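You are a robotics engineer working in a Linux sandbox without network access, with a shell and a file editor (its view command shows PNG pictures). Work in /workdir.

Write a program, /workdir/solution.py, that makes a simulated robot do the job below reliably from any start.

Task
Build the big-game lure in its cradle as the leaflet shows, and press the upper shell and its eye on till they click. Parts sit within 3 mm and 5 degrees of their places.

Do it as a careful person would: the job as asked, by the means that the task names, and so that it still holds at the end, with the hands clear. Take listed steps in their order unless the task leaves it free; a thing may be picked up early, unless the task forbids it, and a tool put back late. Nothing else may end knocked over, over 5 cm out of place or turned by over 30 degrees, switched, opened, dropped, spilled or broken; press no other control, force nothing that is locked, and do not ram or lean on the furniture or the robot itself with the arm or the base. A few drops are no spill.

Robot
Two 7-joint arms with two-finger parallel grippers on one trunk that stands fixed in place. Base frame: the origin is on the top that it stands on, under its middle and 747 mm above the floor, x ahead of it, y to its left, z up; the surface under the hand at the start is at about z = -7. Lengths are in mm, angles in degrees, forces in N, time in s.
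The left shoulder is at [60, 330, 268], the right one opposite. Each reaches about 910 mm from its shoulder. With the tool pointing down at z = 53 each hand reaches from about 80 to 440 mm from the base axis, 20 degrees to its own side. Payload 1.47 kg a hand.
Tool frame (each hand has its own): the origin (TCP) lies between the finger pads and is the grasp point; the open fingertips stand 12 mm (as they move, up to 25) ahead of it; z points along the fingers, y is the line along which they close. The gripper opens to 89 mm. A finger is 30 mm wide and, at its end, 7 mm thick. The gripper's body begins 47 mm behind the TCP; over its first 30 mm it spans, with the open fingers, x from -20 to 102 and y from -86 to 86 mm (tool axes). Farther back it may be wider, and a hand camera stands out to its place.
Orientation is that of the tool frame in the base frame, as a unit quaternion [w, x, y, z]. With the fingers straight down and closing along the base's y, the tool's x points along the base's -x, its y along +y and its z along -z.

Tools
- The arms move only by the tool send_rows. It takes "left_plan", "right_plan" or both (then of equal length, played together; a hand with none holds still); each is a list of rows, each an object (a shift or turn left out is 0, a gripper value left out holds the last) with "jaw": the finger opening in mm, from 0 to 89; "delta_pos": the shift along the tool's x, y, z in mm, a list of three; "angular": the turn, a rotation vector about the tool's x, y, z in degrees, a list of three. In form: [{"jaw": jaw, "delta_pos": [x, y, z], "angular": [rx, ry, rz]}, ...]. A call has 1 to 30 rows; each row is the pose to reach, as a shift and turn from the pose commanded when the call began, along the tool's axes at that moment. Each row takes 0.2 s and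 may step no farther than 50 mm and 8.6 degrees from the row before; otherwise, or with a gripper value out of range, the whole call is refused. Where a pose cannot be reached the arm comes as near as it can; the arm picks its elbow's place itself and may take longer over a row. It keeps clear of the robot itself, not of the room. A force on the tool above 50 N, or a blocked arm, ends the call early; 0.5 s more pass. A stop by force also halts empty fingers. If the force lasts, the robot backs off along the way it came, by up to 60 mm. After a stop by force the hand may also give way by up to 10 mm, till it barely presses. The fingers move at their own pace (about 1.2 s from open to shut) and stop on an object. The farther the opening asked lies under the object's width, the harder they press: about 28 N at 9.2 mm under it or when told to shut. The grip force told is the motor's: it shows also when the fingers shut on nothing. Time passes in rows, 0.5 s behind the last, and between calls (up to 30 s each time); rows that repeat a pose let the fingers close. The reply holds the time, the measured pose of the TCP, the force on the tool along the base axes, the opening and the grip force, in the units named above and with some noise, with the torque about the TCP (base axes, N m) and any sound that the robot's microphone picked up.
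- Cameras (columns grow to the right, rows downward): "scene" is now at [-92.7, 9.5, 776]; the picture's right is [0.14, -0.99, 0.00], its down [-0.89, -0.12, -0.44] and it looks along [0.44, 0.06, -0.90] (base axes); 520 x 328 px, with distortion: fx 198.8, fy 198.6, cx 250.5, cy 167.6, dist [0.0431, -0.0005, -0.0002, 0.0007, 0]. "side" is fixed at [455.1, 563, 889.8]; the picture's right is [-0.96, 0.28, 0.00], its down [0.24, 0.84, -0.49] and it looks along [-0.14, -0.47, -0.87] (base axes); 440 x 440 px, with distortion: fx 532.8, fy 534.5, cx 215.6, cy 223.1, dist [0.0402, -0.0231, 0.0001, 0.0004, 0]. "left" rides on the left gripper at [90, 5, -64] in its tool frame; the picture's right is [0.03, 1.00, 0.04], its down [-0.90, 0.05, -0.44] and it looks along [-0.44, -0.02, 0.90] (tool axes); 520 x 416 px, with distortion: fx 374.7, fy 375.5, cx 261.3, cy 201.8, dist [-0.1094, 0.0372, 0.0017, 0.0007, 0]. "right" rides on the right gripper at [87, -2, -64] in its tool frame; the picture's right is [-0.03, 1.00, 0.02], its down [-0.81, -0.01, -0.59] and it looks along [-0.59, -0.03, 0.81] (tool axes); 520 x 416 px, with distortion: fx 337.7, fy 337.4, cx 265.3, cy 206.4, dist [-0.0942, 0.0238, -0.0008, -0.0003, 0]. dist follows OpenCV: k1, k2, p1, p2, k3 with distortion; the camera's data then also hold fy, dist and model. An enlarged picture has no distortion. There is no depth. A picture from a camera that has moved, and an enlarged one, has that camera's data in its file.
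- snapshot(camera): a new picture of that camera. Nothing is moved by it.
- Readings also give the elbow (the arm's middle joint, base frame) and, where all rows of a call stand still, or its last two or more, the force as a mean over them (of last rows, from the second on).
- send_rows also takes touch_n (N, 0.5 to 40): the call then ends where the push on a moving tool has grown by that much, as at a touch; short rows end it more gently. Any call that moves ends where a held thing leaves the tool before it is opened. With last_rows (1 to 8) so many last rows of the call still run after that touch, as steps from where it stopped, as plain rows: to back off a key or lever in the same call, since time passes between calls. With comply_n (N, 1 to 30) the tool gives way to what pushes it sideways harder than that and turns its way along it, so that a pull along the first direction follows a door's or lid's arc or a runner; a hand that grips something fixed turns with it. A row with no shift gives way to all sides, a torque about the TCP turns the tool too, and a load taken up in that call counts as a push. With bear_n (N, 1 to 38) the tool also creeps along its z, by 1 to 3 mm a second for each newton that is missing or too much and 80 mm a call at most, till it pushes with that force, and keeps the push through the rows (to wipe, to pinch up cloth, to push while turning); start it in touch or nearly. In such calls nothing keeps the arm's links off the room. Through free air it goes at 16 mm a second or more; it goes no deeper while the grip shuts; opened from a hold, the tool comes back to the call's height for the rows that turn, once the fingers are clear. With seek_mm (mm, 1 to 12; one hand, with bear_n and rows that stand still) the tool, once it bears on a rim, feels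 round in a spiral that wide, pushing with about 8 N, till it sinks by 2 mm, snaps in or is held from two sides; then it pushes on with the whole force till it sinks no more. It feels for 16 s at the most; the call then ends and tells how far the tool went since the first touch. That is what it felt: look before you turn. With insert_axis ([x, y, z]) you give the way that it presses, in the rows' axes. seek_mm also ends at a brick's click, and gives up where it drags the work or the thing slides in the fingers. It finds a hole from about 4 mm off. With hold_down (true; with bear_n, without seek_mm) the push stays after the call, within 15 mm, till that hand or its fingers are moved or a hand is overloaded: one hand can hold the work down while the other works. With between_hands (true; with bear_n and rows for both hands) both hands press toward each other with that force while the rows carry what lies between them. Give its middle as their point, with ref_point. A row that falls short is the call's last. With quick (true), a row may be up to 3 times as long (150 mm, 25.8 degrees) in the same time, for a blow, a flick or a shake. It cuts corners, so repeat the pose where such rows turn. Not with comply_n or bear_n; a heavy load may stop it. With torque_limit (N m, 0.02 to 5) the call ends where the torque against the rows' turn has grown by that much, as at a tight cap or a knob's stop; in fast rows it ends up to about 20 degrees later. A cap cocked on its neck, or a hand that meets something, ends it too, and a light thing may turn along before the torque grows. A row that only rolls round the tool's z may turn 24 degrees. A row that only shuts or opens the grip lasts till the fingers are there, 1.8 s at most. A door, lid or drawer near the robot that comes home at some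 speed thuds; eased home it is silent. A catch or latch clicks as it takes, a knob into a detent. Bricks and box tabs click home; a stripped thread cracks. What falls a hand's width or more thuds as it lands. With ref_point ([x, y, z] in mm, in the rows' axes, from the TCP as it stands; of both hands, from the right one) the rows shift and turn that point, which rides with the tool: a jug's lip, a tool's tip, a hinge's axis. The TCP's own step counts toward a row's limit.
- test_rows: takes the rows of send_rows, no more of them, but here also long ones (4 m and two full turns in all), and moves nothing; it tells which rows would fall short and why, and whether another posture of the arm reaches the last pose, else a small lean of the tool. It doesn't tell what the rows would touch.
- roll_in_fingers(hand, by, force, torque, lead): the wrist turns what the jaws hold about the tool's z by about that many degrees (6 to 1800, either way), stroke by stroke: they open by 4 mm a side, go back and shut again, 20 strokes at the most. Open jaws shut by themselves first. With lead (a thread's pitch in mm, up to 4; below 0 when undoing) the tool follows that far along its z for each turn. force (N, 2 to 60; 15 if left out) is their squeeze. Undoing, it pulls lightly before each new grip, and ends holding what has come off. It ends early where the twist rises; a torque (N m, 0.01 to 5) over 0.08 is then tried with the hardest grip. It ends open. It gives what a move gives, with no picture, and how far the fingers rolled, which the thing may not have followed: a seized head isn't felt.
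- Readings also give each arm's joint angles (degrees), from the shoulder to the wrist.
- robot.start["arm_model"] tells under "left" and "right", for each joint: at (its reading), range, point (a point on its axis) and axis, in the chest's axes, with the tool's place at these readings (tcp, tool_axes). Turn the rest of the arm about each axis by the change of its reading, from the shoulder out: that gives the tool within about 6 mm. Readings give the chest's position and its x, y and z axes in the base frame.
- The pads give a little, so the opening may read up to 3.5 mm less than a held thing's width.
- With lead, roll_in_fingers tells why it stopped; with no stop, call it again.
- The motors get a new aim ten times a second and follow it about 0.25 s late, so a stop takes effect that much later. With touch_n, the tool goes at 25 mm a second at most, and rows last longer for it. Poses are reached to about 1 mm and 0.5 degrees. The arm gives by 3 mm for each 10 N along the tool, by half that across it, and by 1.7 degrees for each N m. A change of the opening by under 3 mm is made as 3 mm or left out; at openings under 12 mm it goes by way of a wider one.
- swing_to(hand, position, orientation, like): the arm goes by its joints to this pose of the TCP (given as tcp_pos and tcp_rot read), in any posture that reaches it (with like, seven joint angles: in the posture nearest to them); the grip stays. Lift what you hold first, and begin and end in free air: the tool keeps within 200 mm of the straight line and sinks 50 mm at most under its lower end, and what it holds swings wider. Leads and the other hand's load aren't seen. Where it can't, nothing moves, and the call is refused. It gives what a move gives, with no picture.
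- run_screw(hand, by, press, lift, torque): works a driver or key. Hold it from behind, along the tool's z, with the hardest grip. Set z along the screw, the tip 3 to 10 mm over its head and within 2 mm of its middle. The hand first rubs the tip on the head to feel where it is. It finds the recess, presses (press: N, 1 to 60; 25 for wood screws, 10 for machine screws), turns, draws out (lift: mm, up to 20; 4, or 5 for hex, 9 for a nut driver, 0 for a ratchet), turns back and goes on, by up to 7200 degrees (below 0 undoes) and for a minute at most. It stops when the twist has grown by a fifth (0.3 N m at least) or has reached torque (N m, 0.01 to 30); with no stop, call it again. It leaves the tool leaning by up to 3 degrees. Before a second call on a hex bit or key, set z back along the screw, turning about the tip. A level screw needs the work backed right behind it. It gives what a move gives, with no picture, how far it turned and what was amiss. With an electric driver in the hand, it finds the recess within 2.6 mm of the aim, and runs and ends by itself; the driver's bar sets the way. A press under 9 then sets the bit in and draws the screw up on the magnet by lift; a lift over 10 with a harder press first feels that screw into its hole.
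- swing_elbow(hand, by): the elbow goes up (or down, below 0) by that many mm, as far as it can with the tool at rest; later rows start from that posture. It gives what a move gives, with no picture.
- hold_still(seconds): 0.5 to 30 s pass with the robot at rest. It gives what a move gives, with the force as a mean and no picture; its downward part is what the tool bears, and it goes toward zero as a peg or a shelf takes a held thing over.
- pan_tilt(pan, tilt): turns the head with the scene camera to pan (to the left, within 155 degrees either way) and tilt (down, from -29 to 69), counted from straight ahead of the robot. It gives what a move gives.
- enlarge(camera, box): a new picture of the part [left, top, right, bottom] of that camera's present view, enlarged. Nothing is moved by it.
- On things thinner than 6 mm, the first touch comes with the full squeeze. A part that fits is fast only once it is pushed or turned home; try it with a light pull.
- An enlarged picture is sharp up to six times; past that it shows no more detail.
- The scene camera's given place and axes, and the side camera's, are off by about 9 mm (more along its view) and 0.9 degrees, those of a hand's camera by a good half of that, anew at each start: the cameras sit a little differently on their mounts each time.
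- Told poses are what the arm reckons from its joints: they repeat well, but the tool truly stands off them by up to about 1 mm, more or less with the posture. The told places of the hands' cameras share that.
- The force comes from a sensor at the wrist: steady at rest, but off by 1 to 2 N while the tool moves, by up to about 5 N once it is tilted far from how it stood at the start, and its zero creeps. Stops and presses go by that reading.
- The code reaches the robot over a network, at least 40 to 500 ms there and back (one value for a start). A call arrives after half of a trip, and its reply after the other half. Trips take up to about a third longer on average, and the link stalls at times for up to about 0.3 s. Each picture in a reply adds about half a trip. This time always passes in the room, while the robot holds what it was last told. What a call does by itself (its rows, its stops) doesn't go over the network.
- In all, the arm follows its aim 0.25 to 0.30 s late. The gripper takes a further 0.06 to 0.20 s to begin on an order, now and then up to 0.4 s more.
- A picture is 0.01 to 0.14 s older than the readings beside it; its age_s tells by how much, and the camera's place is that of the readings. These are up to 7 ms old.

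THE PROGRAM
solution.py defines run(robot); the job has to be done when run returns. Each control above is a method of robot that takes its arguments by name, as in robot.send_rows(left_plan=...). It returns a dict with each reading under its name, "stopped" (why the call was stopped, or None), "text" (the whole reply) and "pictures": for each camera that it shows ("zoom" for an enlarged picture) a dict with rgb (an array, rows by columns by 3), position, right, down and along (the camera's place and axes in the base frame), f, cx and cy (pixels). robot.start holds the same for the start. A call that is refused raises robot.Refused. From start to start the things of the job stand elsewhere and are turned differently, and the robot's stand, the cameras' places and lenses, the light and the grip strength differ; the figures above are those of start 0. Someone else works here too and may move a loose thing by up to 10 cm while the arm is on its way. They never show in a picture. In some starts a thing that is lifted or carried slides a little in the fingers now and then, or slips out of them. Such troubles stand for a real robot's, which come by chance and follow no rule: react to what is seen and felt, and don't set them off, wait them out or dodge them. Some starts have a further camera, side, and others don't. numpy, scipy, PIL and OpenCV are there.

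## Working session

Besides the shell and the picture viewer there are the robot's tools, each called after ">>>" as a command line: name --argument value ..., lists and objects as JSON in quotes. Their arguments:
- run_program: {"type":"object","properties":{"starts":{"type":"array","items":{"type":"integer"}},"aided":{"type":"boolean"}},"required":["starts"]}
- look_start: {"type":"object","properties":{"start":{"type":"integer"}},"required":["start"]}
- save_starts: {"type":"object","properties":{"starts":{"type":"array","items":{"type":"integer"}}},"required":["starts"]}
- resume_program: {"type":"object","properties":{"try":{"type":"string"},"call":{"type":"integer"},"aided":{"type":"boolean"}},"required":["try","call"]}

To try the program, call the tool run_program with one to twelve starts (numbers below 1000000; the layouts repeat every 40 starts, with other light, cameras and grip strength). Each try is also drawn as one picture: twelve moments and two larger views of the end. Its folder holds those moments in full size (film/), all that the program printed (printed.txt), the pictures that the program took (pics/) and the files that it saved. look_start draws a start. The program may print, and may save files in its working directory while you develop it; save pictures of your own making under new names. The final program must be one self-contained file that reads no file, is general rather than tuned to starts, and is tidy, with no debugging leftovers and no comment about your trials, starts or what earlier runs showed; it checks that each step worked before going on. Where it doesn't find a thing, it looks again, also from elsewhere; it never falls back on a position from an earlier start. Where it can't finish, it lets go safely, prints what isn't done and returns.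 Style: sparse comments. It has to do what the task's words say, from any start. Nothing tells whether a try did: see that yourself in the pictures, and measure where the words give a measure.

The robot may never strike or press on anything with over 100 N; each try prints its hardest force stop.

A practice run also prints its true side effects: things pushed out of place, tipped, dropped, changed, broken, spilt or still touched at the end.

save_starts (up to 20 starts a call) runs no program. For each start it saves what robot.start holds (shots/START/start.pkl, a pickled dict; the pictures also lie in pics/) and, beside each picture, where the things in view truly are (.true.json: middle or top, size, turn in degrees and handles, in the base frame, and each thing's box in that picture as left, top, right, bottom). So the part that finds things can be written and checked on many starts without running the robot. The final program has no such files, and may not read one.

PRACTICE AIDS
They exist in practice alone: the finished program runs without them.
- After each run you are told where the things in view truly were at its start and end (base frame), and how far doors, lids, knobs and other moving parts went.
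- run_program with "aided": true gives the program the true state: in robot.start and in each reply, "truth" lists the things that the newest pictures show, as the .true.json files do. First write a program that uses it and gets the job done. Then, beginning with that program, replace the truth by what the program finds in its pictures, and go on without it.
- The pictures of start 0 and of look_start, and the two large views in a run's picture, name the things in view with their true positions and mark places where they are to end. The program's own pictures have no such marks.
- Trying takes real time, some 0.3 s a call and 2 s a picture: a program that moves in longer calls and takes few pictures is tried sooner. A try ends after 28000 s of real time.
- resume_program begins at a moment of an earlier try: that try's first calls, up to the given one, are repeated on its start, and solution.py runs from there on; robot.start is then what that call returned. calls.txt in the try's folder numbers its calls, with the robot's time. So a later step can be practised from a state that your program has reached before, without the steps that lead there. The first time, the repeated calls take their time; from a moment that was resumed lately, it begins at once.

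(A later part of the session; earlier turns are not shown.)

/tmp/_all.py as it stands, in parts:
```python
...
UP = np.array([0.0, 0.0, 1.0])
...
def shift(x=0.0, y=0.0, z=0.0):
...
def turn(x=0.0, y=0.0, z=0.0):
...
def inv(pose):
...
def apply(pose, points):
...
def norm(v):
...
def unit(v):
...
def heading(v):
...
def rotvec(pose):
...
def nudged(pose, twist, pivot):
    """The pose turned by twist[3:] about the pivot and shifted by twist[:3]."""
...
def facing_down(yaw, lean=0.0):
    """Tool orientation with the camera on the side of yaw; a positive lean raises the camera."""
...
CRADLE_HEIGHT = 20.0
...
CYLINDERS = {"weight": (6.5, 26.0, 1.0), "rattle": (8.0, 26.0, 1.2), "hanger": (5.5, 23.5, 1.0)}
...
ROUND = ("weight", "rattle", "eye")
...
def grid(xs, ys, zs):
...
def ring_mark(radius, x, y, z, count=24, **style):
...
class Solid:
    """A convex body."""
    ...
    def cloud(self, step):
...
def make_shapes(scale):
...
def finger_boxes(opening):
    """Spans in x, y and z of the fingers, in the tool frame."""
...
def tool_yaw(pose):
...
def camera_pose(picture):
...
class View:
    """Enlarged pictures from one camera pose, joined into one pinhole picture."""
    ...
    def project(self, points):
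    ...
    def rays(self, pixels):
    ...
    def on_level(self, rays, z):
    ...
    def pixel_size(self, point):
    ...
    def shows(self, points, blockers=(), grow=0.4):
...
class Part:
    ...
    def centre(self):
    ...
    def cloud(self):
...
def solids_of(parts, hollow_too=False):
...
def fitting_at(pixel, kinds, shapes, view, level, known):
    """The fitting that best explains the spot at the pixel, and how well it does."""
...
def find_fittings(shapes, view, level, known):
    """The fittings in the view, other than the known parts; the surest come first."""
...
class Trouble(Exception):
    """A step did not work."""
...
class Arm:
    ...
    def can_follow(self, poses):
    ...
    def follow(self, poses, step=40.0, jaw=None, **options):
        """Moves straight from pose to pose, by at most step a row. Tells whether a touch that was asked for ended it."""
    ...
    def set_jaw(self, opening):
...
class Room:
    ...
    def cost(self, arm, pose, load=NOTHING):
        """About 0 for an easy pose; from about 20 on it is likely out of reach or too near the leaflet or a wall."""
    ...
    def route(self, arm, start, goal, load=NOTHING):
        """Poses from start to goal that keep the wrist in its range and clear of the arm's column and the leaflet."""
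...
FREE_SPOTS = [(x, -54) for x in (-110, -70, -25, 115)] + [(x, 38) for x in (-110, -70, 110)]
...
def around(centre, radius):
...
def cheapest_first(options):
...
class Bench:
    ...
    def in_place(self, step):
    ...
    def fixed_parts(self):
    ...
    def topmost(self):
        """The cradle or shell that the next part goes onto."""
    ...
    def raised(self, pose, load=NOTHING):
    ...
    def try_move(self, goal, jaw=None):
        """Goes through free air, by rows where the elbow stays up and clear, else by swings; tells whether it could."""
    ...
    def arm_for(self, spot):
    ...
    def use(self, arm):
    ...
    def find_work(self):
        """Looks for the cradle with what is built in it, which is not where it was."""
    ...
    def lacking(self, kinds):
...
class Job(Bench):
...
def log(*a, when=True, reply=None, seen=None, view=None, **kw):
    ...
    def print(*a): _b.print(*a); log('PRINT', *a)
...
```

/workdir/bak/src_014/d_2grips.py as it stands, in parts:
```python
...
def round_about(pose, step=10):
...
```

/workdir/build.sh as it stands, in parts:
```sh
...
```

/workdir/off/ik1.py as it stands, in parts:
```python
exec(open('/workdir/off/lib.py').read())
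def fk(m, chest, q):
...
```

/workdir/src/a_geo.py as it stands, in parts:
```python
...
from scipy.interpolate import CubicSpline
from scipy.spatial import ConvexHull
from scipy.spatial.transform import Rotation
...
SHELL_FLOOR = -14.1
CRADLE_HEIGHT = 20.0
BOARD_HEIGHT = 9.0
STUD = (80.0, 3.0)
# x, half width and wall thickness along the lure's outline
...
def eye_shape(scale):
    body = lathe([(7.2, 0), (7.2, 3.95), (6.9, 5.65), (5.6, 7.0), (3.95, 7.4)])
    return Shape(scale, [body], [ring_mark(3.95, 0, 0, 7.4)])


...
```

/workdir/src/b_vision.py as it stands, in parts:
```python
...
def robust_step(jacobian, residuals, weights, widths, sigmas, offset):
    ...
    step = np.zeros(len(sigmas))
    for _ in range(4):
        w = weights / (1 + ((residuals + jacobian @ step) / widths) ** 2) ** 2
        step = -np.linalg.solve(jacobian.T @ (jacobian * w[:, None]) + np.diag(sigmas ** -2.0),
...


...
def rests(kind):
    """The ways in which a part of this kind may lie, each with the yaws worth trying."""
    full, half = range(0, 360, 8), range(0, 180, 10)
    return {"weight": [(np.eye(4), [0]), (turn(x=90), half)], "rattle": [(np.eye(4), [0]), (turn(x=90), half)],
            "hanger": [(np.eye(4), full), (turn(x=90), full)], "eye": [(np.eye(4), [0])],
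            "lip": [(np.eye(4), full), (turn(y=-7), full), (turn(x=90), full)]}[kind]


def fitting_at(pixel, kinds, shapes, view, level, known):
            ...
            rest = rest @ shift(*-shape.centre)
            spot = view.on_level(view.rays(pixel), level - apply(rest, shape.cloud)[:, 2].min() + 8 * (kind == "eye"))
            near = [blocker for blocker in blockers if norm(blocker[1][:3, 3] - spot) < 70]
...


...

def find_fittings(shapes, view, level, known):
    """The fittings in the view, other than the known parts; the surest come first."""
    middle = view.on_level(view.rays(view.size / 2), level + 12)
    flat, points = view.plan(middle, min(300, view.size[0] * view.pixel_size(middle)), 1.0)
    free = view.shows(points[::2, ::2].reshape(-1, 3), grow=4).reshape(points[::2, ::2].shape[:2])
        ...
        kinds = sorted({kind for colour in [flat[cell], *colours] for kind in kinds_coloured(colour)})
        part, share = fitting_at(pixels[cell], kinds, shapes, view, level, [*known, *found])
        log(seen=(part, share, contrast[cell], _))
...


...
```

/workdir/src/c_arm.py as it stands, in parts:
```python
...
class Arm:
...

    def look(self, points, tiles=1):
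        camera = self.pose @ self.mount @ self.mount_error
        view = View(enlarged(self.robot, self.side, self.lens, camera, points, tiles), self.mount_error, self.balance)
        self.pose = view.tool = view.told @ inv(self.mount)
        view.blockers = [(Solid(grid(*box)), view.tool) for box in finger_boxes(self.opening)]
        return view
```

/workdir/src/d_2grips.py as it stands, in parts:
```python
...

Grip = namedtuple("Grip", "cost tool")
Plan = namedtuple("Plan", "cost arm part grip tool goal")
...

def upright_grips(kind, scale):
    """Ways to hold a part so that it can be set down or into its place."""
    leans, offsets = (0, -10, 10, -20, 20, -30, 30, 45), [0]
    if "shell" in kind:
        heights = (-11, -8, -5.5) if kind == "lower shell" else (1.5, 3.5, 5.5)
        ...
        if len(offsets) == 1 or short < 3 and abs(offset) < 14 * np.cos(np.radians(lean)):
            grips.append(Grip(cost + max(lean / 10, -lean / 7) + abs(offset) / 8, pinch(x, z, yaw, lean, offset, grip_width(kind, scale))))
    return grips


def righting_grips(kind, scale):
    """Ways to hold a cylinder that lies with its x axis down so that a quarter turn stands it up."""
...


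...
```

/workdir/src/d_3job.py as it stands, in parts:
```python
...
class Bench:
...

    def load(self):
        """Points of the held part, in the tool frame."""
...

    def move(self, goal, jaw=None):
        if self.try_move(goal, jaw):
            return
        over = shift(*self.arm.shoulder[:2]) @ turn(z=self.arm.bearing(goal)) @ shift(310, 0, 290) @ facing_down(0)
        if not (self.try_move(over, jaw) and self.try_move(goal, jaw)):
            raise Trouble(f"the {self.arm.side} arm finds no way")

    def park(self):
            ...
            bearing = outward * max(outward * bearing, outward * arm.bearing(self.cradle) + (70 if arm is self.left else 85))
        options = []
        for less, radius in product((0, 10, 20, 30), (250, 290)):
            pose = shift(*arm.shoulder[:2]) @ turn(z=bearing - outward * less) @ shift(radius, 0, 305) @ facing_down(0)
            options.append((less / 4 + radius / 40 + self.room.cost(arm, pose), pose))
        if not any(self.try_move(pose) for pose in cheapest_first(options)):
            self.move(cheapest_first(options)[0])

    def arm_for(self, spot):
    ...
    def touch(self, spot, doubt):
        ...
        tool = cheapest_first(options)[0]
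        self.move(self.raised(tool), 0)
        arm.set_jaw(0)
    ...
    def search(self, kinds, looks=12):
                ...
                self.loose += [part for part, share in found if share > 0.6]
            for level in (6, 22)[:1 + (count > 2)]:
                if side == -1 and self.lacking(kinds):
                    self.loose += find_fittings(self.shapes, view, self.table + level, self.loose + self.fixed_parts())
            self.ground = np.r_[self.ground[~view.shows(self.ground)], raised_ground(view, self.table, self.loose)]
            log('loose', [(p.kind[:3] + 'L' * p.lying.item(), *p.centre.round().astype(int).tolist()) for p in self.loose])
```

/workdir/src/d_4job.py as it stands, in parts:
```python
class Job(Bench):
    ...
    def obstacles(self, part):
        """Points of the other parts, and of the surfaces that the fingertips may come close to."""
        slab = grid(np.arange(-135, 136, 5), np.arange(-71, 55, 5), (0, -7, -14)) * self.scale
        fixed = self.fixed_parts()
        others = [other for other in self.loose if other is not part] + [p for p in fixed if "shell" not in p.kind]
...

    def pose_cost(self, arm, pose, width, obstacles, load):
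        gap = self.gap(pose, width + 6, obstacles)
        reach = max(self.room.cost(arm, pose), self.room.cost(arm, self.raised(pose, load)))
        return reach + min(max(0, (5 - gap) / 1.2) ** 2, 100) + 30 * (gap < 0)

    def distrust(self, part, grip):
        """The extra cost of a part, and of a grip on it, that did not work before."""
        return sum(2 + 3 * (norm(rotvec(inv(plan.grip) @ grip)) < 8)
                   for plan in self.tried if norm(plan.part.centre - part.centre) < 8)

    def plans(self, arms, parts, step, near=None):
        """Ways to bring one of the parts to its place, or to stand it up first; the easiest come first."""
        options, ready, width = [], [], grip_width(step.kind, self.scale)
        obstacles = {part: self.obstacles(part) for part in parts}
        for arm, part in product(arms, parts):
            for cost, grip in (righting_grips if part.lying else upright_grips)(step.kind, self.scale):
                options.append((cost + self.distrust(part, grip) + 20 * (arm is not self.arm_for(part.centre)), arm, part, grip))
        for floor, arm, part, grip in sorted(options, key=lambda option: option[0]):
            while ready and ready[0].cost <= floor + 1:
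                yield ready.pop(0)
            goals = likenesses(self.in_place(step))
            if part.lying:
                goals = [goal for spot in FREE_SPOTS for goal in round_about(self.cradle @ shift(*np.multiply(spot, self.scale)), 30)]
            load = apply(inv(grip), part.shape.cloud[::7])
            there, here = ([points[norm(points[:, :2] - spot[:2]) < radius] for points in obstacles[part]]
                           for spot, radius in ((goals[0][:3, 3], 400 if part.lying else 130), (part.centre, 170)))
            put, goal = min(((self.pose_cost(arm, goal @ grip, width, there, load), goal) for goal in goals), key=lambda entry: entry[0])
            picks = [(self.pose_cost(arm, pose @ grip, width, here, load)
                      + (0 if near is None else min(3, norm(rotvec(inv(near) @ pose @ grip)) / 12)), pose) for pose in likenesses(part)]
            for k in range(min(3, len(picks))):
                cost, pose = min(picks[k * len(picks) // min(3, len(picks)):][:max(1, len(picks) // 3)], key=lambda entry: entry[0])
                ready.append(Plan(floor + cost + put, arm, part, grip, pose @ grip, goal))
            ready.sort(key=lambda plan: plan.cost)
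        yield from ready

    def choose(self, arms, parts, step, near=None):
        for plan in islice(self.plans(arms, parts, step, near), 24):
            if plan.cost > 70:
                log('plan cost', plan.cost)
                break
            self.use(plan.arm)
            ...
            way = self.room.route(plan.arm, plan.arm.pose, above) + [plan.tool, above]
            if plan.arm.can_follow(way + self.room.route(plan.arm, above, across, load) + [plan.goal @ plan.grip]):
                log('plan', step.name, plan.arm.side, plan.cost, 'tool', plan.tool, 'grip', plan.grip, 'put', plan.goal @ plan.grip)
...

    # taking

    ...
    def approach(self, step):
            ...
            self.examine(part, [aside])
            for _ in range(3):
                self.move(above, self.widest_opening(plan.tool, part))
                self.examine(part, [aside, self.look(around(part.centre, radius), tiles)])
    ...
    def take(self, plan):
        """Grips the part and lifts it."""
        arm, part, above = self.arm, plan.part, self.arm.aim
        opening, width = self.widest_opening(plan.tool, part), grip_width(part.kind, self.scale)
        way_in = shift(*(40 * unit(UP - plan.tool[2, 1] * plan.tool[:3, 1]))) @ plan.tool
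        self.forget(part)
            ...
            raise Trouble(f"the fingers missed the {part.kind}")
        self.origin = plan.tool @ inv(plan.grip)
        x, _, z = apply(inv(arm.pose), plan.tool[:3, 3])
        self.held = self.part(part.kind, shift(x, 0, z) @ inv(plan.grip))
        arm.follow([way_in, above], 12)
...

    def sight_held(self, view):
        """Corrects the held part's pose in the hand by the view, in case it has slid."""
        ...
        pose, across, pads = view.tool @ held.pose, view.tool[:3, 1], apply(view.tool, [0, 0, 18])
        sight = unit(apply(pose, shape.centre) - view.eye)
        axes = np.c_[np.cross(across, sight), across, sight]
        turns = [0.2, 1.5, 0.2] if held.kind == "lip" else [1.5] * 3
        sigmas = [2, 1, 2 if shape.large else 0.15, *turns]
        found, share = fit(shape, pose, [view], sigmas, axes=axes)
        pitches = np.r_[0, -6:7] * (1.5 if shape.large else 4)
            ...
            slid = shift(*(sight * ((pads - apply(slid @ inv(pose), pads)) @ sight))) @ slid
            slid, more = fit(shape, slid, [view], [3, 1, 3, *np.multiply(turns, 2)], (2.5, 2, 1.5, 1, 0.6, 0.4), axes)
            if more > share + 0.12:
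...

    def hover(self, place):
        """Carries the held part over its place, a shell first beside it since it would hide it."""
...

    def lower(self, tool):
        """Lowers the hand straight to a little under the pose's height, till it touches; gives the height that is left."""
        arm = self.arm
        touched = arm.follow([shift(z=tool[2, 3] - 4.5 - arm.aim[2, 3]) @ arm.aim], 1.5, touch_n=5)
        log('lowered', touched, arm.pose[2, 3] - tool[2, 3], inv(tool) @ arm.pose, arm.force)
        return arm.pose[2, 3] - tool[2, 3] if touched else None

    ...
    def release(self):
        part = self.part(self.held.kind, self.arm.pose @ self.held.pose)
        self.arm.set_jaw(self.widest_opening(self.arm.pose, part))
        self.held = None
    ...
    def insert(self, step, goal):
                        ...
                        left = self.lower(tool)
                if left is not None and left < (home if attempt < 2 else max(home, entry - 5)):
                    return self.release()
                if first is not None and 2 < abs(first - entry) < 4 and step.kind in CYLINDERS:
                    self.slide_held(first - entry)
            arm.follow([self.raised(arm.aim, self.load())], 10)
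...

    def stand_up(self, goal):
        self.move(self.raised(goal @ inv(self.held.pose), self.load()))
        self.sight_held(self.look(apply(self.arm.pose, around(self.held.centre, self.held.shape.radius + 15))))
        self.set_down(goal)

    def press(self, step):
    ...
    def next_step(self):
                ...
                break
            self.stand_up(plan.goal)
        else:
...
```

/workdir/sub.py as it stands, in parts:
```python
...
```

View /workdir/v/show.png

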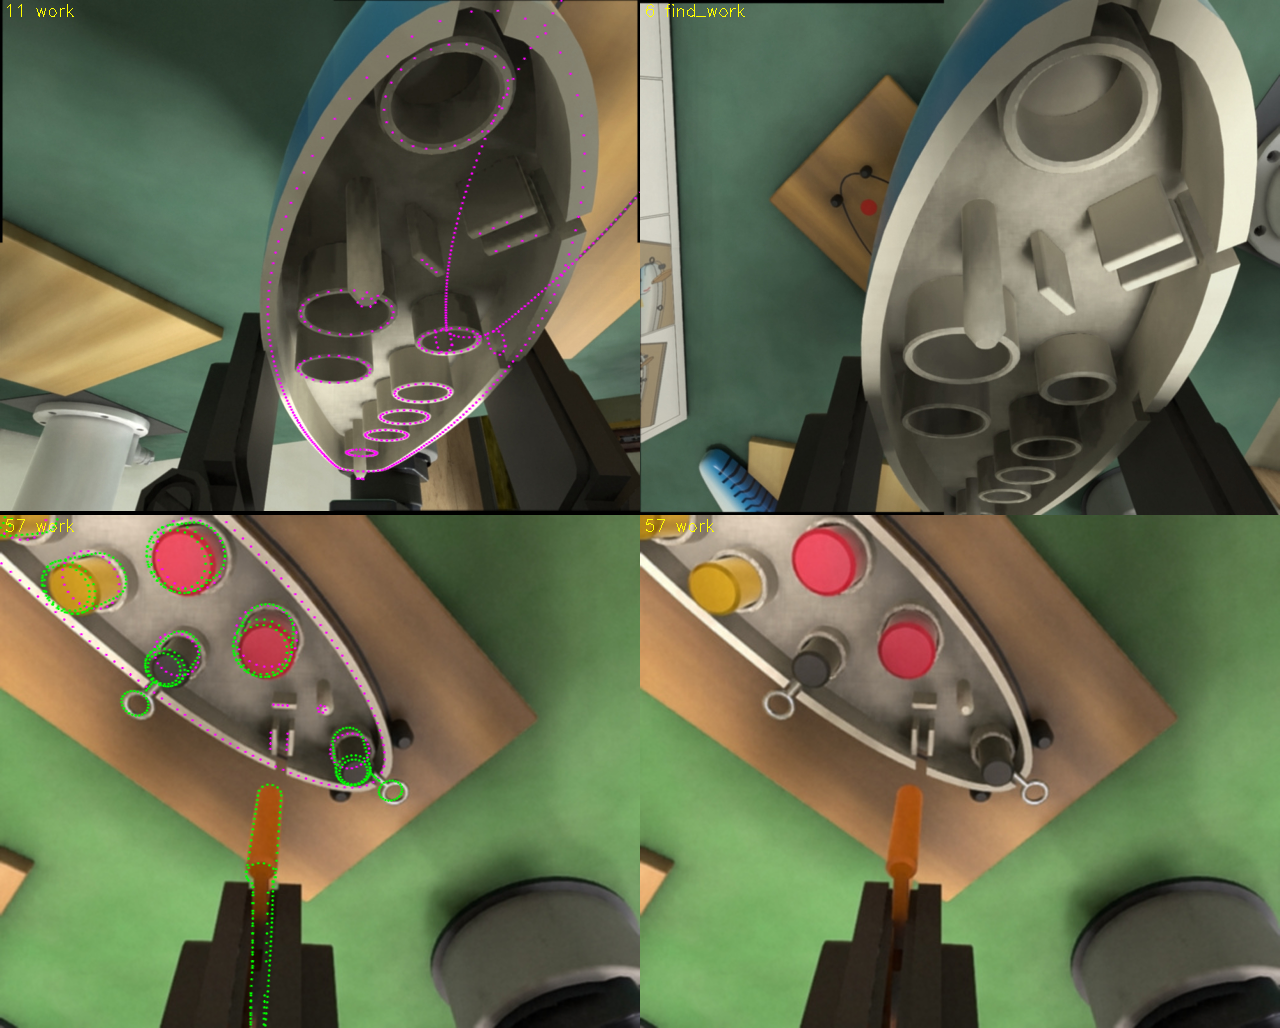

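```bash
cd /workdir; cat > off/crop.py <<'E'
exec(open('/workdir/off/lib.py').read())
def crops(run, p, tags, n=6, r=28, t0=0, size=240):
    out=[]; p=np.array(p,float)
    for i,d in enumerate(load(run)):
        if d['tag'] in tags and d['t']>=t0 and len(out)<n:
            v=undump(d)
            if v.shows(p[None])[0]:
                c=v.project(p); k=size/(2*r/v.pixel_size(p))
                im=cv2.warpAffine(bgr(v.rgb),np.c_[np.eye(2)*k,size/2-c*k],(size,size),flags=cv2.INTER_CUBIC); cv2.putText(im,str(i),(3,14),0,0.5,(0,255,255),1); out.append(im)
    return np.hstack(out+[np.zeros((size,size,3),np.uint8)]*(n-len(out)))
E
cat > /tmp/z.py <<'E'
exec(open('/workdir/off/crop.py').read())
cv2.imwrite('v/show.png',np.vstack([crops('015_start0',(256,190,0),['survey'],5,22,830),crops('015_start25',(322,-500,-2),['survey','examine'],5,70),crops('015_start0',(317,-127,1),['survey','examine'],5,70,330)]))
E
python3 /tmp/z.py; grep -B6 -A12 "fingers met" runs/015_start0/log.txt | cut -c1-200; grep -B4 -A2 "PRINT.*slipped" runs/015_start0/log.txt | cut -c1-150; grep -m3 -B1 "plan cost" runs/015_start25/log.txt | cut -c1-200
```

```text
366   view 23 work 0.89 [-0.28 0.33 0.03|0.1 -0.1 -0.1]
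366   view 24 CHECK weight at -2 mm 0.89 1.00 [0.05 0.03 0.35]
366 plan rattle at 14 mm right 0.02 tool [339.79 -187.92 42.10|-179.9 0.1 28.5] grip [0.00 0.00 40.83|180.0 0.0 0.0] put [248.74 30.95 56.76|180.0 0.0 26.9]
371   view 25 examine rattle 0.93 [340.27 -187.61 1.49|-0.2 0.1 -8.9] moved [0.56 0.33 0.21] foot 8.06
375   view 26 examine rattle 0.88 [340.47 -188.14 1.94|-0.1 0.0 -7.0] moved [ 0.19 -0.53  0.45] foot 8.51
375 plan rattle at 14 mm right 0.39 tool [340.48 -188.05 42.77|179.9 0.1 33.0] grip [0.00 0.00 40.83|180.0 0.0 0.0] put [248.74 30.95 56.76|180.0 0.0 26.9]
383 PRINT Trying again: the fingers met something above the rattle.
385 no swing
385 no move [492.85 -156.20 237.44|180.0 0.0 20.0] False
388   view 27 survey [ 340.48 -188.11] 20
388 loose [('eye', 243, -322, 10), ('han', 387, -174, 12), ('han', 222, -143, 5), ('lip', 371, -307, 15), ('han', 299, -241, 13), ('ratL', 319, -130, 5), ('upp', 402, 282, 11), ('rat', 335, -219, 14)]
388 plan rattle at 14 mm right 0.02 tool [334.66 -218.48 42.18|179.6 -0.1 20.6] grip [0.00 0.00 40.83|180.0 0.0 0.0] put [248.74 30.95 56.76|180.0 0.0 26.9]
408   view 28 examine rattle 0.89 [335.68 -218.15 1.82|0.1 0.0 -3.5] moved [0.9  0.46 0.46] foot 8.39
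412   view 29 examine rattle 0.88 [335.34 -218.39 2.08|-0.1 -0.0 -11.6] moved [-0.34 -0.18  0.27] foot 8.65
412 plan rattle at 14 mm right 0.21 tool [335.34 -218.30 42.91|179.9 0.0 18.4] grip [0.00 0.00 40.83|180.0 0.0 0.0] put [248.74 30.95 56.76|180.0 0.0 26.9]
422 gripped 15.60 15.70 from 31.70 off [0.43 -0.17 0.31|-0.3 -0.0 -0.2] [0.2 0.1 0. ]
429 held rattl 0.90 [ 0.77 -0.4   0.7 ] [0.67 0.13 0.09] y -0.40
429   view 30 work 0.84 [0.17 0.45 -0.10|0.2 0.2 -0.0]
434 held rattl 0.89 [ 0.05  0.01 -0.04] [-0.06  0.24 -0.03] y -0.38
806   view 81 examine eye 0.89 [247.62 -320.67 10.00|0.3 -0.3 8.8] moved [0.   1.08 0.91] foot 16.53
806 plan eye right 2.91 tool [251.83 -320.91 37.79|-179.7 9.7 -1.1] grip [4.34 0.00 27.78|180.0 10.0 0.0] put [214.53 89.93 74.10|180.0 10.0 117.3]
816 gripped 13.60 14.13 from 30.13 off [-0.28 -0.11 -0.26|0.2 0.2 0.1] [ 0.   0.1 -0.1]
823 REPLY {'stopped': 'stopped in row 17 (right hand): the held thing left the tool; the commanded pose is now the measured one', 'heard': 'thud'}
823 PRINT Trying again: the part slipped out of the fingers.
830   view 82 survey [220.7  26.8] -20
830 loose []
308   view 18 CHECK weight at -26 mm 0.94 1.00 [0.32 0.18 0.52]
308 plan cost 87.87
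308 PRINT Trying again: there is no way to take the weight.
313 plan cost 87.87
313 PRINT Trying again: there is no way to take the weight.
317 plan cost 87.87
```

View /workdir/v/show.png

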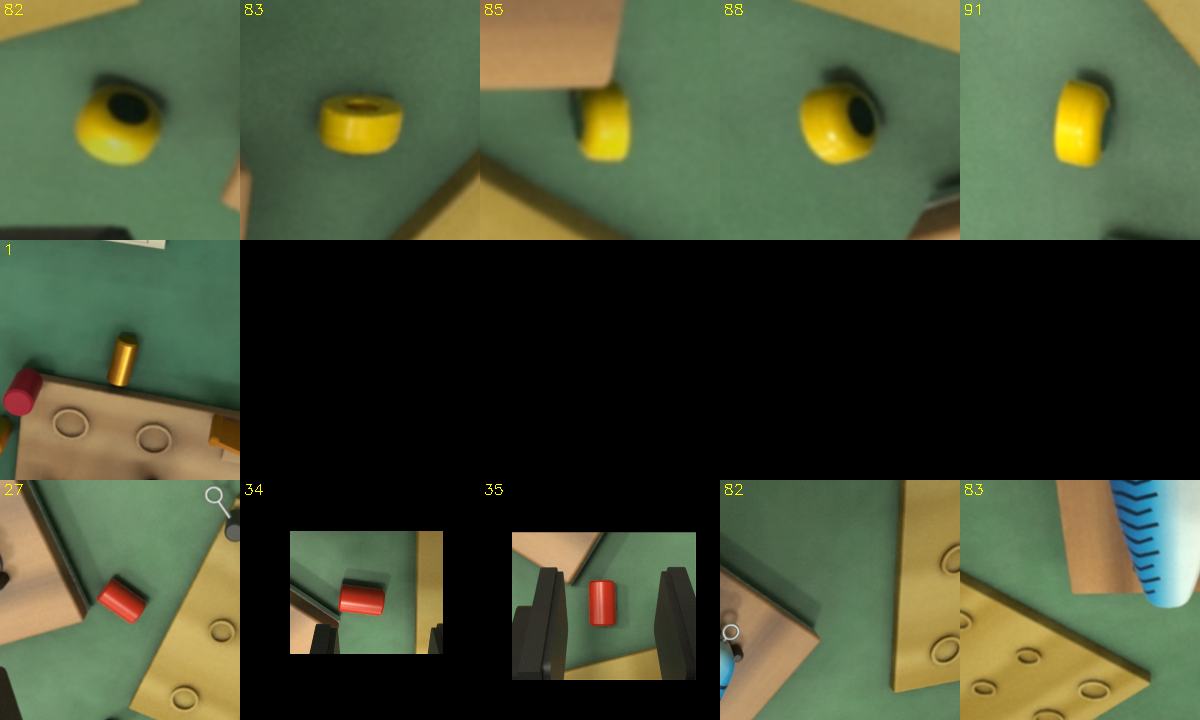

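```bash
cd /workdir && python3 - <<'E'
from sub import sub
s=open('src/d_2grips.py').read()
s=s[:s.index('def righting_grips')]
s=s.replace('Grip = namedtuple("Grip", "cost tool")','''# for a fallen part, release and rest are its poses on a free spot as it is let go and once it has tipped up
Grip = namedtuple("Grip", "cost tool width release rest", defaults=(None, None))''')
s=s.replace('''    leans, offsets = (0, -10, 10, -20, 20, -30, 30, 45), [0]
''','''    leans, offsets, width = (0, -10, 10, -20, 20, -30, 30, 45), [0], grip_width(kind, scale)
''').replace('''            grips.append(Grip(cost + max(lean / 10, -lean / 7) + abs(offset) / 8, pinch(x, z, yaw, lean, offset, grip_width(kind, scale))))
''','''            cost += max(lean / 10, -lean / 7) + abs(offset) / 8
            grips.append(Grip(cost, pinch(x, z, yaw, lean, offset, width), width))
''').replace('''def upright_grips(kind, scale):
    """Ways to hold a part so that it can be set down or into its place."""
''','''def upright_grips(kind, scale):
    """Ways to hold a part so that it can be set into its place."""
''')
s+='''def righting_grips(part, scale):
    """Ways to hold a fallen part so that it can be turned by a quarter, or so far that it tips on by itself."""
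    width = grip_width(part.kind, scale)
    # a foot is a frame in the part: now the ground is depth along its x, afterwards it is the plane z = 0
    feet, depth, stance = [np.eye(4)], width / 2, np.eye(4)
    # the fingers' slant from the foot's z, their height above the ground now and afterwards, the tilt at release
    ways = [(slant, 1, 1.5, 0) for slant in (35, 40, 45)] + [(80, 1, 15 * scale, 11), (90, 1, 15 * scale, 14)]
    if part.kind == "hanger":
        feet = [turn(z=90), turn(z=-90)]
    elif part.kind == "lip":
        feet = [shift(25.07 * scale, 0, -16.7 * scale) @ turn(z=yaw) for yaw in (90, -90)]
        depth, width, stance = 2 * scale, 55.45 * scale, turn(y=-7)
        ways = [(slant, -0.2, 5, 0) for slant in (30, 35, 40, 45)]
    elif part.kind == "eye" and part.pose[2, 2] < -0.7:
        feet, depth = [shift(depth, 0, 3.7 * scale) @ turn(y=-90)], 3.7 * scale
        ways = [(90, 1.5, 1.5, 18)]
    elif part.kind == "eye":
        ways = [(90, 3.5, -1.5, 40), (100, 3.5, -1.5, 45), (110, 3.5, -1.5, 50)]
    else:
        ways += [(30, 1, 1.5, 0), (52, 1, 1.5, 10), (60, 1, 1.5, 8), (70, 1, 1.5, 8)]
    grips = []
    for foot, (slant, now, afterwards, tilt) in product(feet, ways):
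        tips = depth - now - 15.5 * abs(np.cos(np.radians(slant)))
        tool = pinch(tips, afterwards, *((180, -slant) if slant < 55 else (0, slant)), 0, width)
        rest = inv(foot) @ nudged(np.eye(4), np.r_[0, 0, 0, rotvec(stance)], foot[:3, 3])
        grips.append(Grip(tilt / 8, foot @ tool, width, shift(depth) @ turn(y=tilt) @ shift(-depth) @ rest, rest))
    return grips


def likenesses(part):
    """Poses of the part that are as good as its own."""
    if abs(part.pose[2, 2]) > 0.7:
        return round_about(part.pose) if part.kind in ROUND else [part.pose]
    pose = part.pose @ turn(z=heading(-part.pose[2])) if part.kind in ROUND else part.pose
    if part.kind == "eye":
        return [pose]
    return [pose, nudged(pose, np.r_[0, 0, 0, 180 * pose[:3, 0]], part.centre)]
'''
open('src/d_2grips.py','w').write(s)

s=open('src/d_4job.py').read()
a=s.index('    def pose_cost('); b=s.index('    # taking')
s=s[:a]+'''    def pose_cost(self, arm, pose, width, obstacles, load):
        reach = max(self.room.cost(arm, pose), self.room.cost(arm, self.raised(pose, load)))
        gap = self.gap(pose, width + 6, obstacles) if reach < 70 else 0
        return reach + min(max(0, (5 - gap) / 1.2) ** 2, 100) + 30 * (gap < 0)

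    def distrust(self, part, grip):
        """The extra cost of a part, and of a grip on it, that did not work before."""
        return sum(2 + 3 * (norm(rotvec(inv(plan.grip.tool) @ grip.tool)) < 4)
                   for plan in self.tried if norm(plan.part.centre - part.centre) < 8)

    def free_places(self, part, grip):
        """Poses on the cradle's margin at which the fallen part can be let go."""
        others = [other.cloud()[::3, :2] for other in self.loose + self.fixed_parts() if other is not part]
        taken, places = KDTree(np.concatenate(others)), []
        for spot in FREE_SPOTS:
            for place in round_about(shift(*np.multiply(spot, self.scale)), 30):
                points = apply(place @ grip.rest, part.shape.cloud[::3])
                low = points[points[:, 2] < 1.5, :2] / self.scale
                if ((low > CRADLE_TOP[0]).all() and (low < CRADLE_TOP[1]).all()
                        and taken.query(apply(self.cradle, points)[:, :2])[0].min() > 4):
                    places.append(self.cradle @ place @ grip.release)
        return places

    def plans_with(self, arm, part, grip, step, near):
        """For one grip: the easiest way to put the part down, with the easiest way to take it from each side."""
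        load, obstacles = apply(inv(grip.tool), part.shape.cloud[::7]), self.obstacles(part)
        goals = self.free_places(part, grip) if part.lying else likenesses(self.in_place(step))

        def costs(poses):
            nearby = [points[norm(points[:, :2] - poses[0][:2, 3]) < (550 if part.lying else 170)] for points in obstacles]
            return np.array([self.pose_cost(arm, pose @ grip.tool, grip.width, nearby, load) for pose in poses])

        if not goals:
            return []
        poses = likenesses(part)
        puts, picks = costs(goals), costs(poses)
        if near is not None:
            picks += [min(3, norm(rotvec(inv(near) @ pose @ grip.tool)) / 12) for pose in poses]
        best = [side[picks[side].argmin()] for side in np.array_split(range(len(poses)), min(3, len(poses)))]
        return [Plan(picks[k] + puts.min(), arm, part, grip, poses[k] @ grip.tool, goals[puts.argmin()]) for k in best]

    def plans(self, arms, parts, step, near=None):
        """Ways to bring one of the parts to its place, or to stand it up first; the easiest come first."""
        options, ready = [], []
        for arm, part in product(arms, parts):
            for grip in righting_grips(part, self.scale) if part.lying else upright_grips(part.kind, self.scale):
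                extra = 8 * part.lying + 20 * (arm is not self.arm_for(part.centre)) * (len(arms) > 1)
                options.append((grip.cost + self.distrust(part, grip) + extra, arm, part, grip))
        for least, arm, part, grip in sorted(options, key=lambda option: option[0]):
            while ready and ready[0].cost <= least + 1:
                yield ready.pop(0)
            ready += [plan._replace(cost=plan.cost + least) for plan in self.plans_with(arm, part, grip, step, near)]
            ready.sort(key=lambda plan: plan.cost)
        yield from ready

    def choose(self, arms, parts, step, near=None):
        """The easiest plan that the arm can follow, and the pose above the part."""
        for plan in islice(self.plans(arms, parts, step, near), 24):
            if plan.cost > 70 + self.distrust(plan.part, plan.grip):
                log('plan cost', plan.cost)
                break
            self.use(plan.arm)
            load, put = apply(inv(plan.grip.tool), plan.part.shape.cloud[::7]), plan.goal @ plan.grip.tool
            above, across = self.raised(plan.tool, load), self.raised(put, load)
            way = self.room.route(plan.arm, plan.arm.pose, above) + [plan.tool, above]
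            if plan.cost < 8 or plan.arm.can_follow(way + self.room.route(plan.arm, above, across, load) + [put]):
                log('plan', step.name, plan.arm.side, plan.cost, 'tool', plan.tool, 'grip', plan.grip.tool, 'put', put)
                return plan, above
        raise Trouble(f"there is no way to take the {step.kind}")

    def widest_opening(self, pose, part, width):
        obstacles = self.obstacles(part)
        least = min(4.0, self.gap(pose, width + 6, obstacles) - 0.3)
        return next(width + more for more in (16, 12, 9, 6) if self.gap(pose, width + more, obstacles) >= least)

'''+s[b:]
s=s.replace('self.widest_opening(plan.tool, part))','self.widest_opening(plan.tool, part, plan.grip.width))')
open('src/d_4job.py','w').write(s)
sub('plan.cost < 8 or plan.arm.can_follow','plan.arm.can_follow')
sub('''        arm, part, above = self.arm, plan.part, self.arm.aim
        opening, width = self.widest_opening(plan.tool, part), grip_width(part.kind, self.scale)
''','''        arm, part, above, width = self.arm, plan.part, self.arm.aim, plan.grip.width
        opening = self.widest_opening(plan.tool, part, width)
''')
sub('self.origin = plan.tool @ inv(plan.grip)','self.origin = plan.tool @ inv(plan.grip.tool)')
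sub('shift(x, 0, z) @ inv(plan.grip))','shift(x, 0, z) @ inv(plan.grip.tool))')
sub('self.widest_opening(self.arm.pose, part))','self.widest_opening(self.arm.pose, part, self.arm.opening))')
sub('from scipy.spatial import ConvexHull','from scipy.spatial import ConvexHull, KDTree')
sub('CRADLE_HEIGHT = 20.0\n','CRADLE_HEIGHT = 20.0\nCRADLE_TOP = np.array([(-135, -71), (135, 54)])\n')
sub('''        slab = grid(np.arange(-135, 136, 5), np.arange(-71, 55, 5), (0, -7, -14)) * self.scale
''','''        slab = grid(*(np.arange(low, high + 1, 5) for low, high in CRADLE_TOP.T), (0, -7, -14)) * self.scale
''')
sub('''    def stand_up(self, goal):
        self.move(self.raised(goal @ inv(self.held.pose), self.load()))
        self.sight_held(self.look(apply(self.arm.pose, around(self.held.centre, self.held.shape.radius + 15))))
        self.set_down(goal)
''','''    def stand_up(self, plan):
        self.move(self.raised(plan.goal @ inv(self.held.pose), self.load()))
        with suppress(Trouble):
            self.sight_held(self.look(apply(self.arm.pose, around(self.held.centre, self.held.shape.radius + 15))))
        self.set_down(plan.goal)
        self.loose[-1].pose = plan.goal @ inv(plan.grip.release) @ plan.grip.rest
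''')
sub('self.stand_up(plan.goal)','self.stand_up(plan)')
sub('''        for _ in range(3):
            plan = self.approach(step)''','''        for _ in range(4):
            plan = self.approach(step)''')
# in-hand
sub('''        sight = unit(apply(pose, shape.centre) - view.eye)
        axes = np.c_[np.cross(across, sight), across, sight]
        turns = [0.2, 1.5, 0.2] if held.kind == "lip" else [1.5] * 3
        sigmas = [2, 1, 2 if shape.large else 0.15, *turns]
''','''        sight = view.tool[:3, :3] @ self.sight_line()
        axes = np.c_[np.cross(across, sight), across, sight]
        sigmas = [2, 1, 2 if shape.large else 0.15] + ([0.2, 0.5, 0.2] if held.kind == "lip" else [1.5] * 3)
''')
sub('''[3, 1, 3, *np.multiply(turns, 2)], (2.5''','''np.multiply(sigmas, 2), (2.5''')
sub('''    def sight_held(self, view):''','''    def sight_line(self):
        """The way from the camera to the near side of the held part, in the tool frame."""
        sights = self.held.cloud() - (self.arm.mount @ self.arm.mount_error)[:3, 3]
        return unit(sights[norm(sights) < np.percentile(norm(sights), 20 if self.held.kind == "lip" else 80)].mean(0))

    def sight_held(self, view):''')
sub('''        arm = self.arm
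        sight = unit(self.held.centre - (arm.mount @ arm.mount_error)[:3, 3])
        self.held.pose = shift(*(sight * np.clip(drop / max(-arm.pose[2, :3] @ sight, 0.6), -3, 5))) @ self.held.pose
''','''        sight = self.sight_line()
        self.held.pose = shift(*(sight * drop / max(-self.arm.pose[2, :3] @ sight, 0.7))) @ self.held.pose
''')
sub('''                if left is not None and left < (home if attempt < 2 else max(home, entry - 5)):
                    return self.release()
                if first is not None and 2 < abs(first - entry) < 4 and step.kind in CYLINDERS:
''','''                if left is not None and left < max(home, entry - 5 if attempt == 2 else 0, min(first - entry + 1, 5)):
                    return self.release()
                if first is not None and 1.8 < abs(first - entry) < 4.2 and step.kind in CYLINDERS:
''')
# hover
s=open('src/d_4job.py').read()
a=s.index('    def hover('); b=s.index('    def lower(')
s=s[:a]+'''    def beside(self, above):
        """Poses near this one from which the camera sees the work past the held shell; the best come first."""
        top, options = self.topmost(), []
        points = apply(top.pose, top.shape.marks[::3, :3])
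        for offset in grid((0, 45, -45), (-115, -90, -65, 65, 90, 115), (0, 50)):
            pose = shift(*apply(turn(z=tool_yaw(above)), offset)) @ above
            seen = self.arm.would_see(pose, points, solids_of([self.part(self.held.kind, pose @ self.held.pose)], True))
            options.append((self.room.cost(self.arm, pose, self.load()) + norm(offset) / 15 - 15 * seen.mean(), pose))
        return cheapest_first(options)[:6]

    def hover(self, place):
        """Carries the held part over its place, and on the way looks at both."""
        for _ in range(3):
            above = self.raised(self.tool_for(place), self.load())
            self.move(*self.beside(above) if self.held.shape.large else [above])
            if self.sight(place):
                return self.move(self.raised(self.tool_for(place), self.load()))
            if self.held.shape.large:
                self.set_down(self.origin)
            self.find_work()
            if not self.held:
                break
        raise Trouble("the cradle is not where it was")

'''+s[b:]
s=s.replace('self.move(above, self.widest_opening','self.move(above, jaw=self.widest_opening')
open('src/d_4job.py','w').write(s)
sub('''    def move(self, goal, jaw=None):
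        if self.try_move(goal, jaw):
            return
        over = shift(*self.arm.shoulder[:2]) @ turn(z=self.arm.bearing(goal)) @ shift(310, 0, 290) @ facing_down(0)
        if not (self.try_move(over, jaw) and self.try_move(goal, jaw)):
            raise Trouble(f"the {self.arm.side} arm finds no way")
''','''    def aloft(self, bearings):
        """Easy poses high over the work, toward the bearings; the best come first."""
        options = []
        for (k, bearing), radius in product(enumerate(bearings), (250, 310, 370, 430)):
            pose = shift(*self.arm.shoulder[:2]) @ turn(z=bearing) @ shift(radius, 0, 305) @ facing_down(0)
            options.append((2.5 * k + radius / 40 + self.room.cost(self.arm, pose, self.load()), pose))
        return cheapest_first(options)[:8]

    def move(self, *goals, jaw=None):
        """Goes to the first of the goals to which there is a way, if need be by way of a pose high up."""
        def reach(poses):
            return any(self.try_move(pose, jaw) for pose in poses)

        if not (reach(goals) or any(reach(self.aloft([self.arm.bearing(end)])) and reach(goals)
                                    for end in (self.arm.pose, goals[0]))):
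            raise Trouble(f"the {self.arm.side} arm finds no way")
''')
sub('''        options = []
        for less, radius in product((0, 10, 20, 30), (250, 290)):
            pose = shift(*arm.shoulder[:2]) @ turn(z=bearing - outward * less) @ shift(radius, 0, 305) @ facing_down(0)
            options.append((less / 4 + radius / 40 + self.room.cost(arm, pose), pose))
        if not any(self.try_move(pose) for pose in cheapest_first(options)):
            self.move(cheapest_first(options)[0])
''','''        self.move(*self.aloft(bearing - outward * np.arange(0, 40, 10)))
''')
sub('self.move(self.raised(tool), 0)','self.move(self.raised(tool), jaw=0)')
sub('''        view.blockers = [(Solid(grid(*box)), view.tool) for box in finger_boxes(self.opening)]
        return view
''','''        view.blockers = self.fingers(view.tool)
        return view

    def would_see(self, tool, points, blockers):
        view = View([self.lens], inv(camera_pose(self.lens)) @ tool @ self.mount @ self.mount_error)
        return view.shows(points, blockers + self.fingers(tool))
''')
sub('''    def look(self, points, tiles=1):
        camera =''','''    # the camera

    def fingers(self, tool):
        return [(Solid(grid(*box)), tool) for box in finger_boxes(self.opening)]

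    def look(self, points, tiles=1):
        camera =''')
# detection
sub('''[ring_mark(3.95, 0, 0, 7.4)])''','''[ring_mark(3.95, 0, 0, 7.4)] + [ring_mark(r, 0, 0, 0, normal=-UP) for r in (2.8, 7.2)])''')
sub('''    full, half = range(0, 360, 8), range(0, 180, 10)
    return {"weight": [(np.eye(4), [0]), (turn(x=90), half)], "rattle": [(np.eye(4), [0]), (turn(x=90), half)],
            "hanger": [(np.eye(4), full), (turn(x=90), full)], "eye": [(np.eye(4), [0])],
            "lip": [(np.eye(4), full), (turn(y=-7), full), (turn(x=90), full)]}[kind]
''','''    full, half, upright, fallen = range(0, 360, 8), range(0, 180, 10), np.eye(4), turn(x=90)
    return {"weight": [(upright, [0]), (fallen, half)], "rattle": [(upright, [0]), (fallen, half)],
            "hanger": [(upright, full), (fallen, full)], "eye": [(upright, [0]), (fallen, full), (turn(x=180), [0])],
            "lip": [(upright, full), (turn(y=-7), full), (fallen, full)]}[kind]
''')
sub(''' + 8 * (kind == "eye"))''',''' + 4 * (kind == "eye"))''')
sub('''def find_fittings(shapes, view, level, known):
    """The fittings in the view, other than the known parts; the surest come first."""
    middle = view.on_level(view.rays(view.size / 2), level + 12)
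''','''def find_fittings(shapes, view, table, level_at, known):
    """The fittings in the view, other than the known parts; the surest come first."""
    middle = view.on_level(view.rays(view.size / 2), table + 18)
''')
sub('fitting_at(pixels[cell], kinds, shapes, view, level, [*known, *found])','fitting_at(pixels[cell], kinds, shapes, view, level_at(points[cell]), [*known, *found])')
sub('''            for level in (6, 22)[:1 + (count > 2)]:
                if side == -1 and self.lacking(kinds):
                    self.loose += find_fittings(self.shapes, view, self.table + level, self.loose + self.fixed_parts())
''','''            else:
                self.loose += find_fittings(self.shapes, view, self.table, self.level_at, self.loose + self.fixed_parts())
''')
sub('''    def load(self):''','''    def level_at(self, point):
        """About how high a loose part rests there."""
        spot = apply(inv(self.cradle), point)[:2] / self.scale
        return self.table + (CRADLE_HEIGHT + 3 if ((spot > CRADLE_TOP[0]) & (spot < CRADLE_TOP[1])).all() else 6)

    def load(self):''')
E
cat > /tmp/z.py <<'E'
exec(open('/workdir/off/lib.py').read())
D=load('015_start0'); sh=make_shapes(D[82]['scale'])
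for i in [1,27]+list(range(82,96)):
    d=D[i]; v=undump(d); known=[Part(k,sh[k],p) for k,p in d['parts']]
    t=time.time(); F=find_fittings(sh,v,d['table'],lambda p:d['table']+6,known)
    print(i, v.shows(np.array([[256,190,0.]]))[0], [(p.kind,p.centre.round().tolist(),p.pose[:3,2].round(2).tolist(),round(float(p.merit),2)) for p in F if p.kind=='eye' or i>30], '%.1fs'%(time.time()-t))
E
python3 /tmp/z.py & python3 off/t_plan.py 25 0 1 17 20 33 34 35 38; wait
```

```text
25 loL0 weR1/10 weR4/10 weLR25 raR1/10 raR2/10 haR3/10 haR6/10 haR2/10 liR4/20 upL0 eyR2/10 11s
0 loL2 weR1/10 weR2/10 weR6/20 raR0 raLR20/38 haR0 haR1 haR1 liR2 upL0 eyR2/10 7s
1 loL0 weR0 weR2/10 weLR14/20 raR0 raR0 haR0 haR2 haR3 liR2 upL17/20 eyR1 6s
17 loL6/20 weR0 weR1 weLR17/30 raR0 raR1/10 haR0 haR6 haR8/30 liR2/10 upL2/10 eyR3/10 10s
20 loL8/20 weR0 weR1 weLR27/20 raR0 raR0 haR0 haR2 haR1 liR1/10 upL3/10 eyR1 5s
33 loL0 weR0 weR5/20 weLR18/30 raR0 raR0 haR2 haR11/30 haR5/20 liR1 upL1/10 eyR5/20 10s
34 loL4/20 weR0 weR0 weR2/10 raR0 raLR18/30 haR0 haR2 haR0 liR1 upL0 eyR1 4s
35 loL2 weR0 weR2/10 weLR10/30 raLR14/10 raLR14/30 haR0 haR3 haR2/10 liR0 upL0 eyR5/20 9s
38 loL0 weR0 weR2 weR2/10 raR2/10 raLR14/30 haR0 haR3 haR2/10 liR2 upL1/10 eyR2/10 6s
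1 False [('eye', [241.0, -322.0, 8.0], [0.0, 0.0, 1.0], 0.89)] 14.1s
27 False [('eye', [242.0, -324.0, 8.0], [0.0, -0.0, 1.0], 0.87)] 11.7s
82 True [('eye', [259.0, 185.0, 5.0], [0.57, -0.82, -0.01], 0.71)] 10.4s
83 True [('eye', [255.0, 189.0, 3.0], [0.57, -0.82, 0.03], 0.63)] 10.7s
84 False [] 8.7s
85 True [] 9.3s
86 False [] 6.7s
87 False [] 7.5s
88 True [('eye', [261.0, 187.0, 7.0], [0.54, -0.84, -0.02], 0.63)] 7.9s
89 False [] 12.0s
90 False [] 5.0s
91 True [] 11.3s
92 True [] 4.4s
93 True [] 6.6s
94 True [('eye', [259.0, 187.0, 5.0], [0.55, -0.83, -0.02], 0.73)] 9.6s
95 True [('eye', [255.0, 190.0, 4.0], [0.58, -0.82, 0.01], 0.68)] 11.6s
```

```bash
cd /workdir && python3 - <<'E'
from sub import sub
sub('share -= 0.1 * part.lying','share -= (0.05 if kind == "eye" else 0.1) * part.lying')
E
cat > src/x1.py <<'E'

STEPS = [STEPS[k] for k in (0, 6, 9, 10, 11)]
_take, _dropped = Job.take, set()
def take(self, plan):
    _take(self, plan)
    kind = plan.part.kind
    if kind in _dropped or 'shell' in kind: return
    _dropped.add(kind)
    arm = self.arm; rng = np.random.default_rng(int(abs(arm.pose[0, 3]) * 100))
    way = (self.lure[:3, 3] - arm.pose[:3, 3]) * [1, 1, 0]; f = rng.uniform(0.15, 0.5)
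    goal = self.raised(shift(*(f * way)) @ arm.aim @ turn(x=rng.uniform(10, 25)), self.load())
    arm.follow([goal], 25); arm.set_jaw(40); self.robot.hold_still(seconds=2)
    raise Trouble('TEST DROP ' + kind)
Job.take = take
_persist = Job.persist
Job.persist = lambda self, action, *a, times=3: _persist(self, action, *a, times=min(times, 5))
_next = Job.next_step
_n = {}
def next_step(self):
    step = next(step for step in STEPS if step not in self.built); _n[step] = _n.get(step, 0) + 1
    if _n[step] == 4 and step.kind in ('hanger', 'lip'):
        print('SKIP', step.name); STEPS.remove(step); return
    _next(self)
Job.next_step = next_step
E
./build.sh src/x1.py src/dev.py
```

```text
(no output)
```

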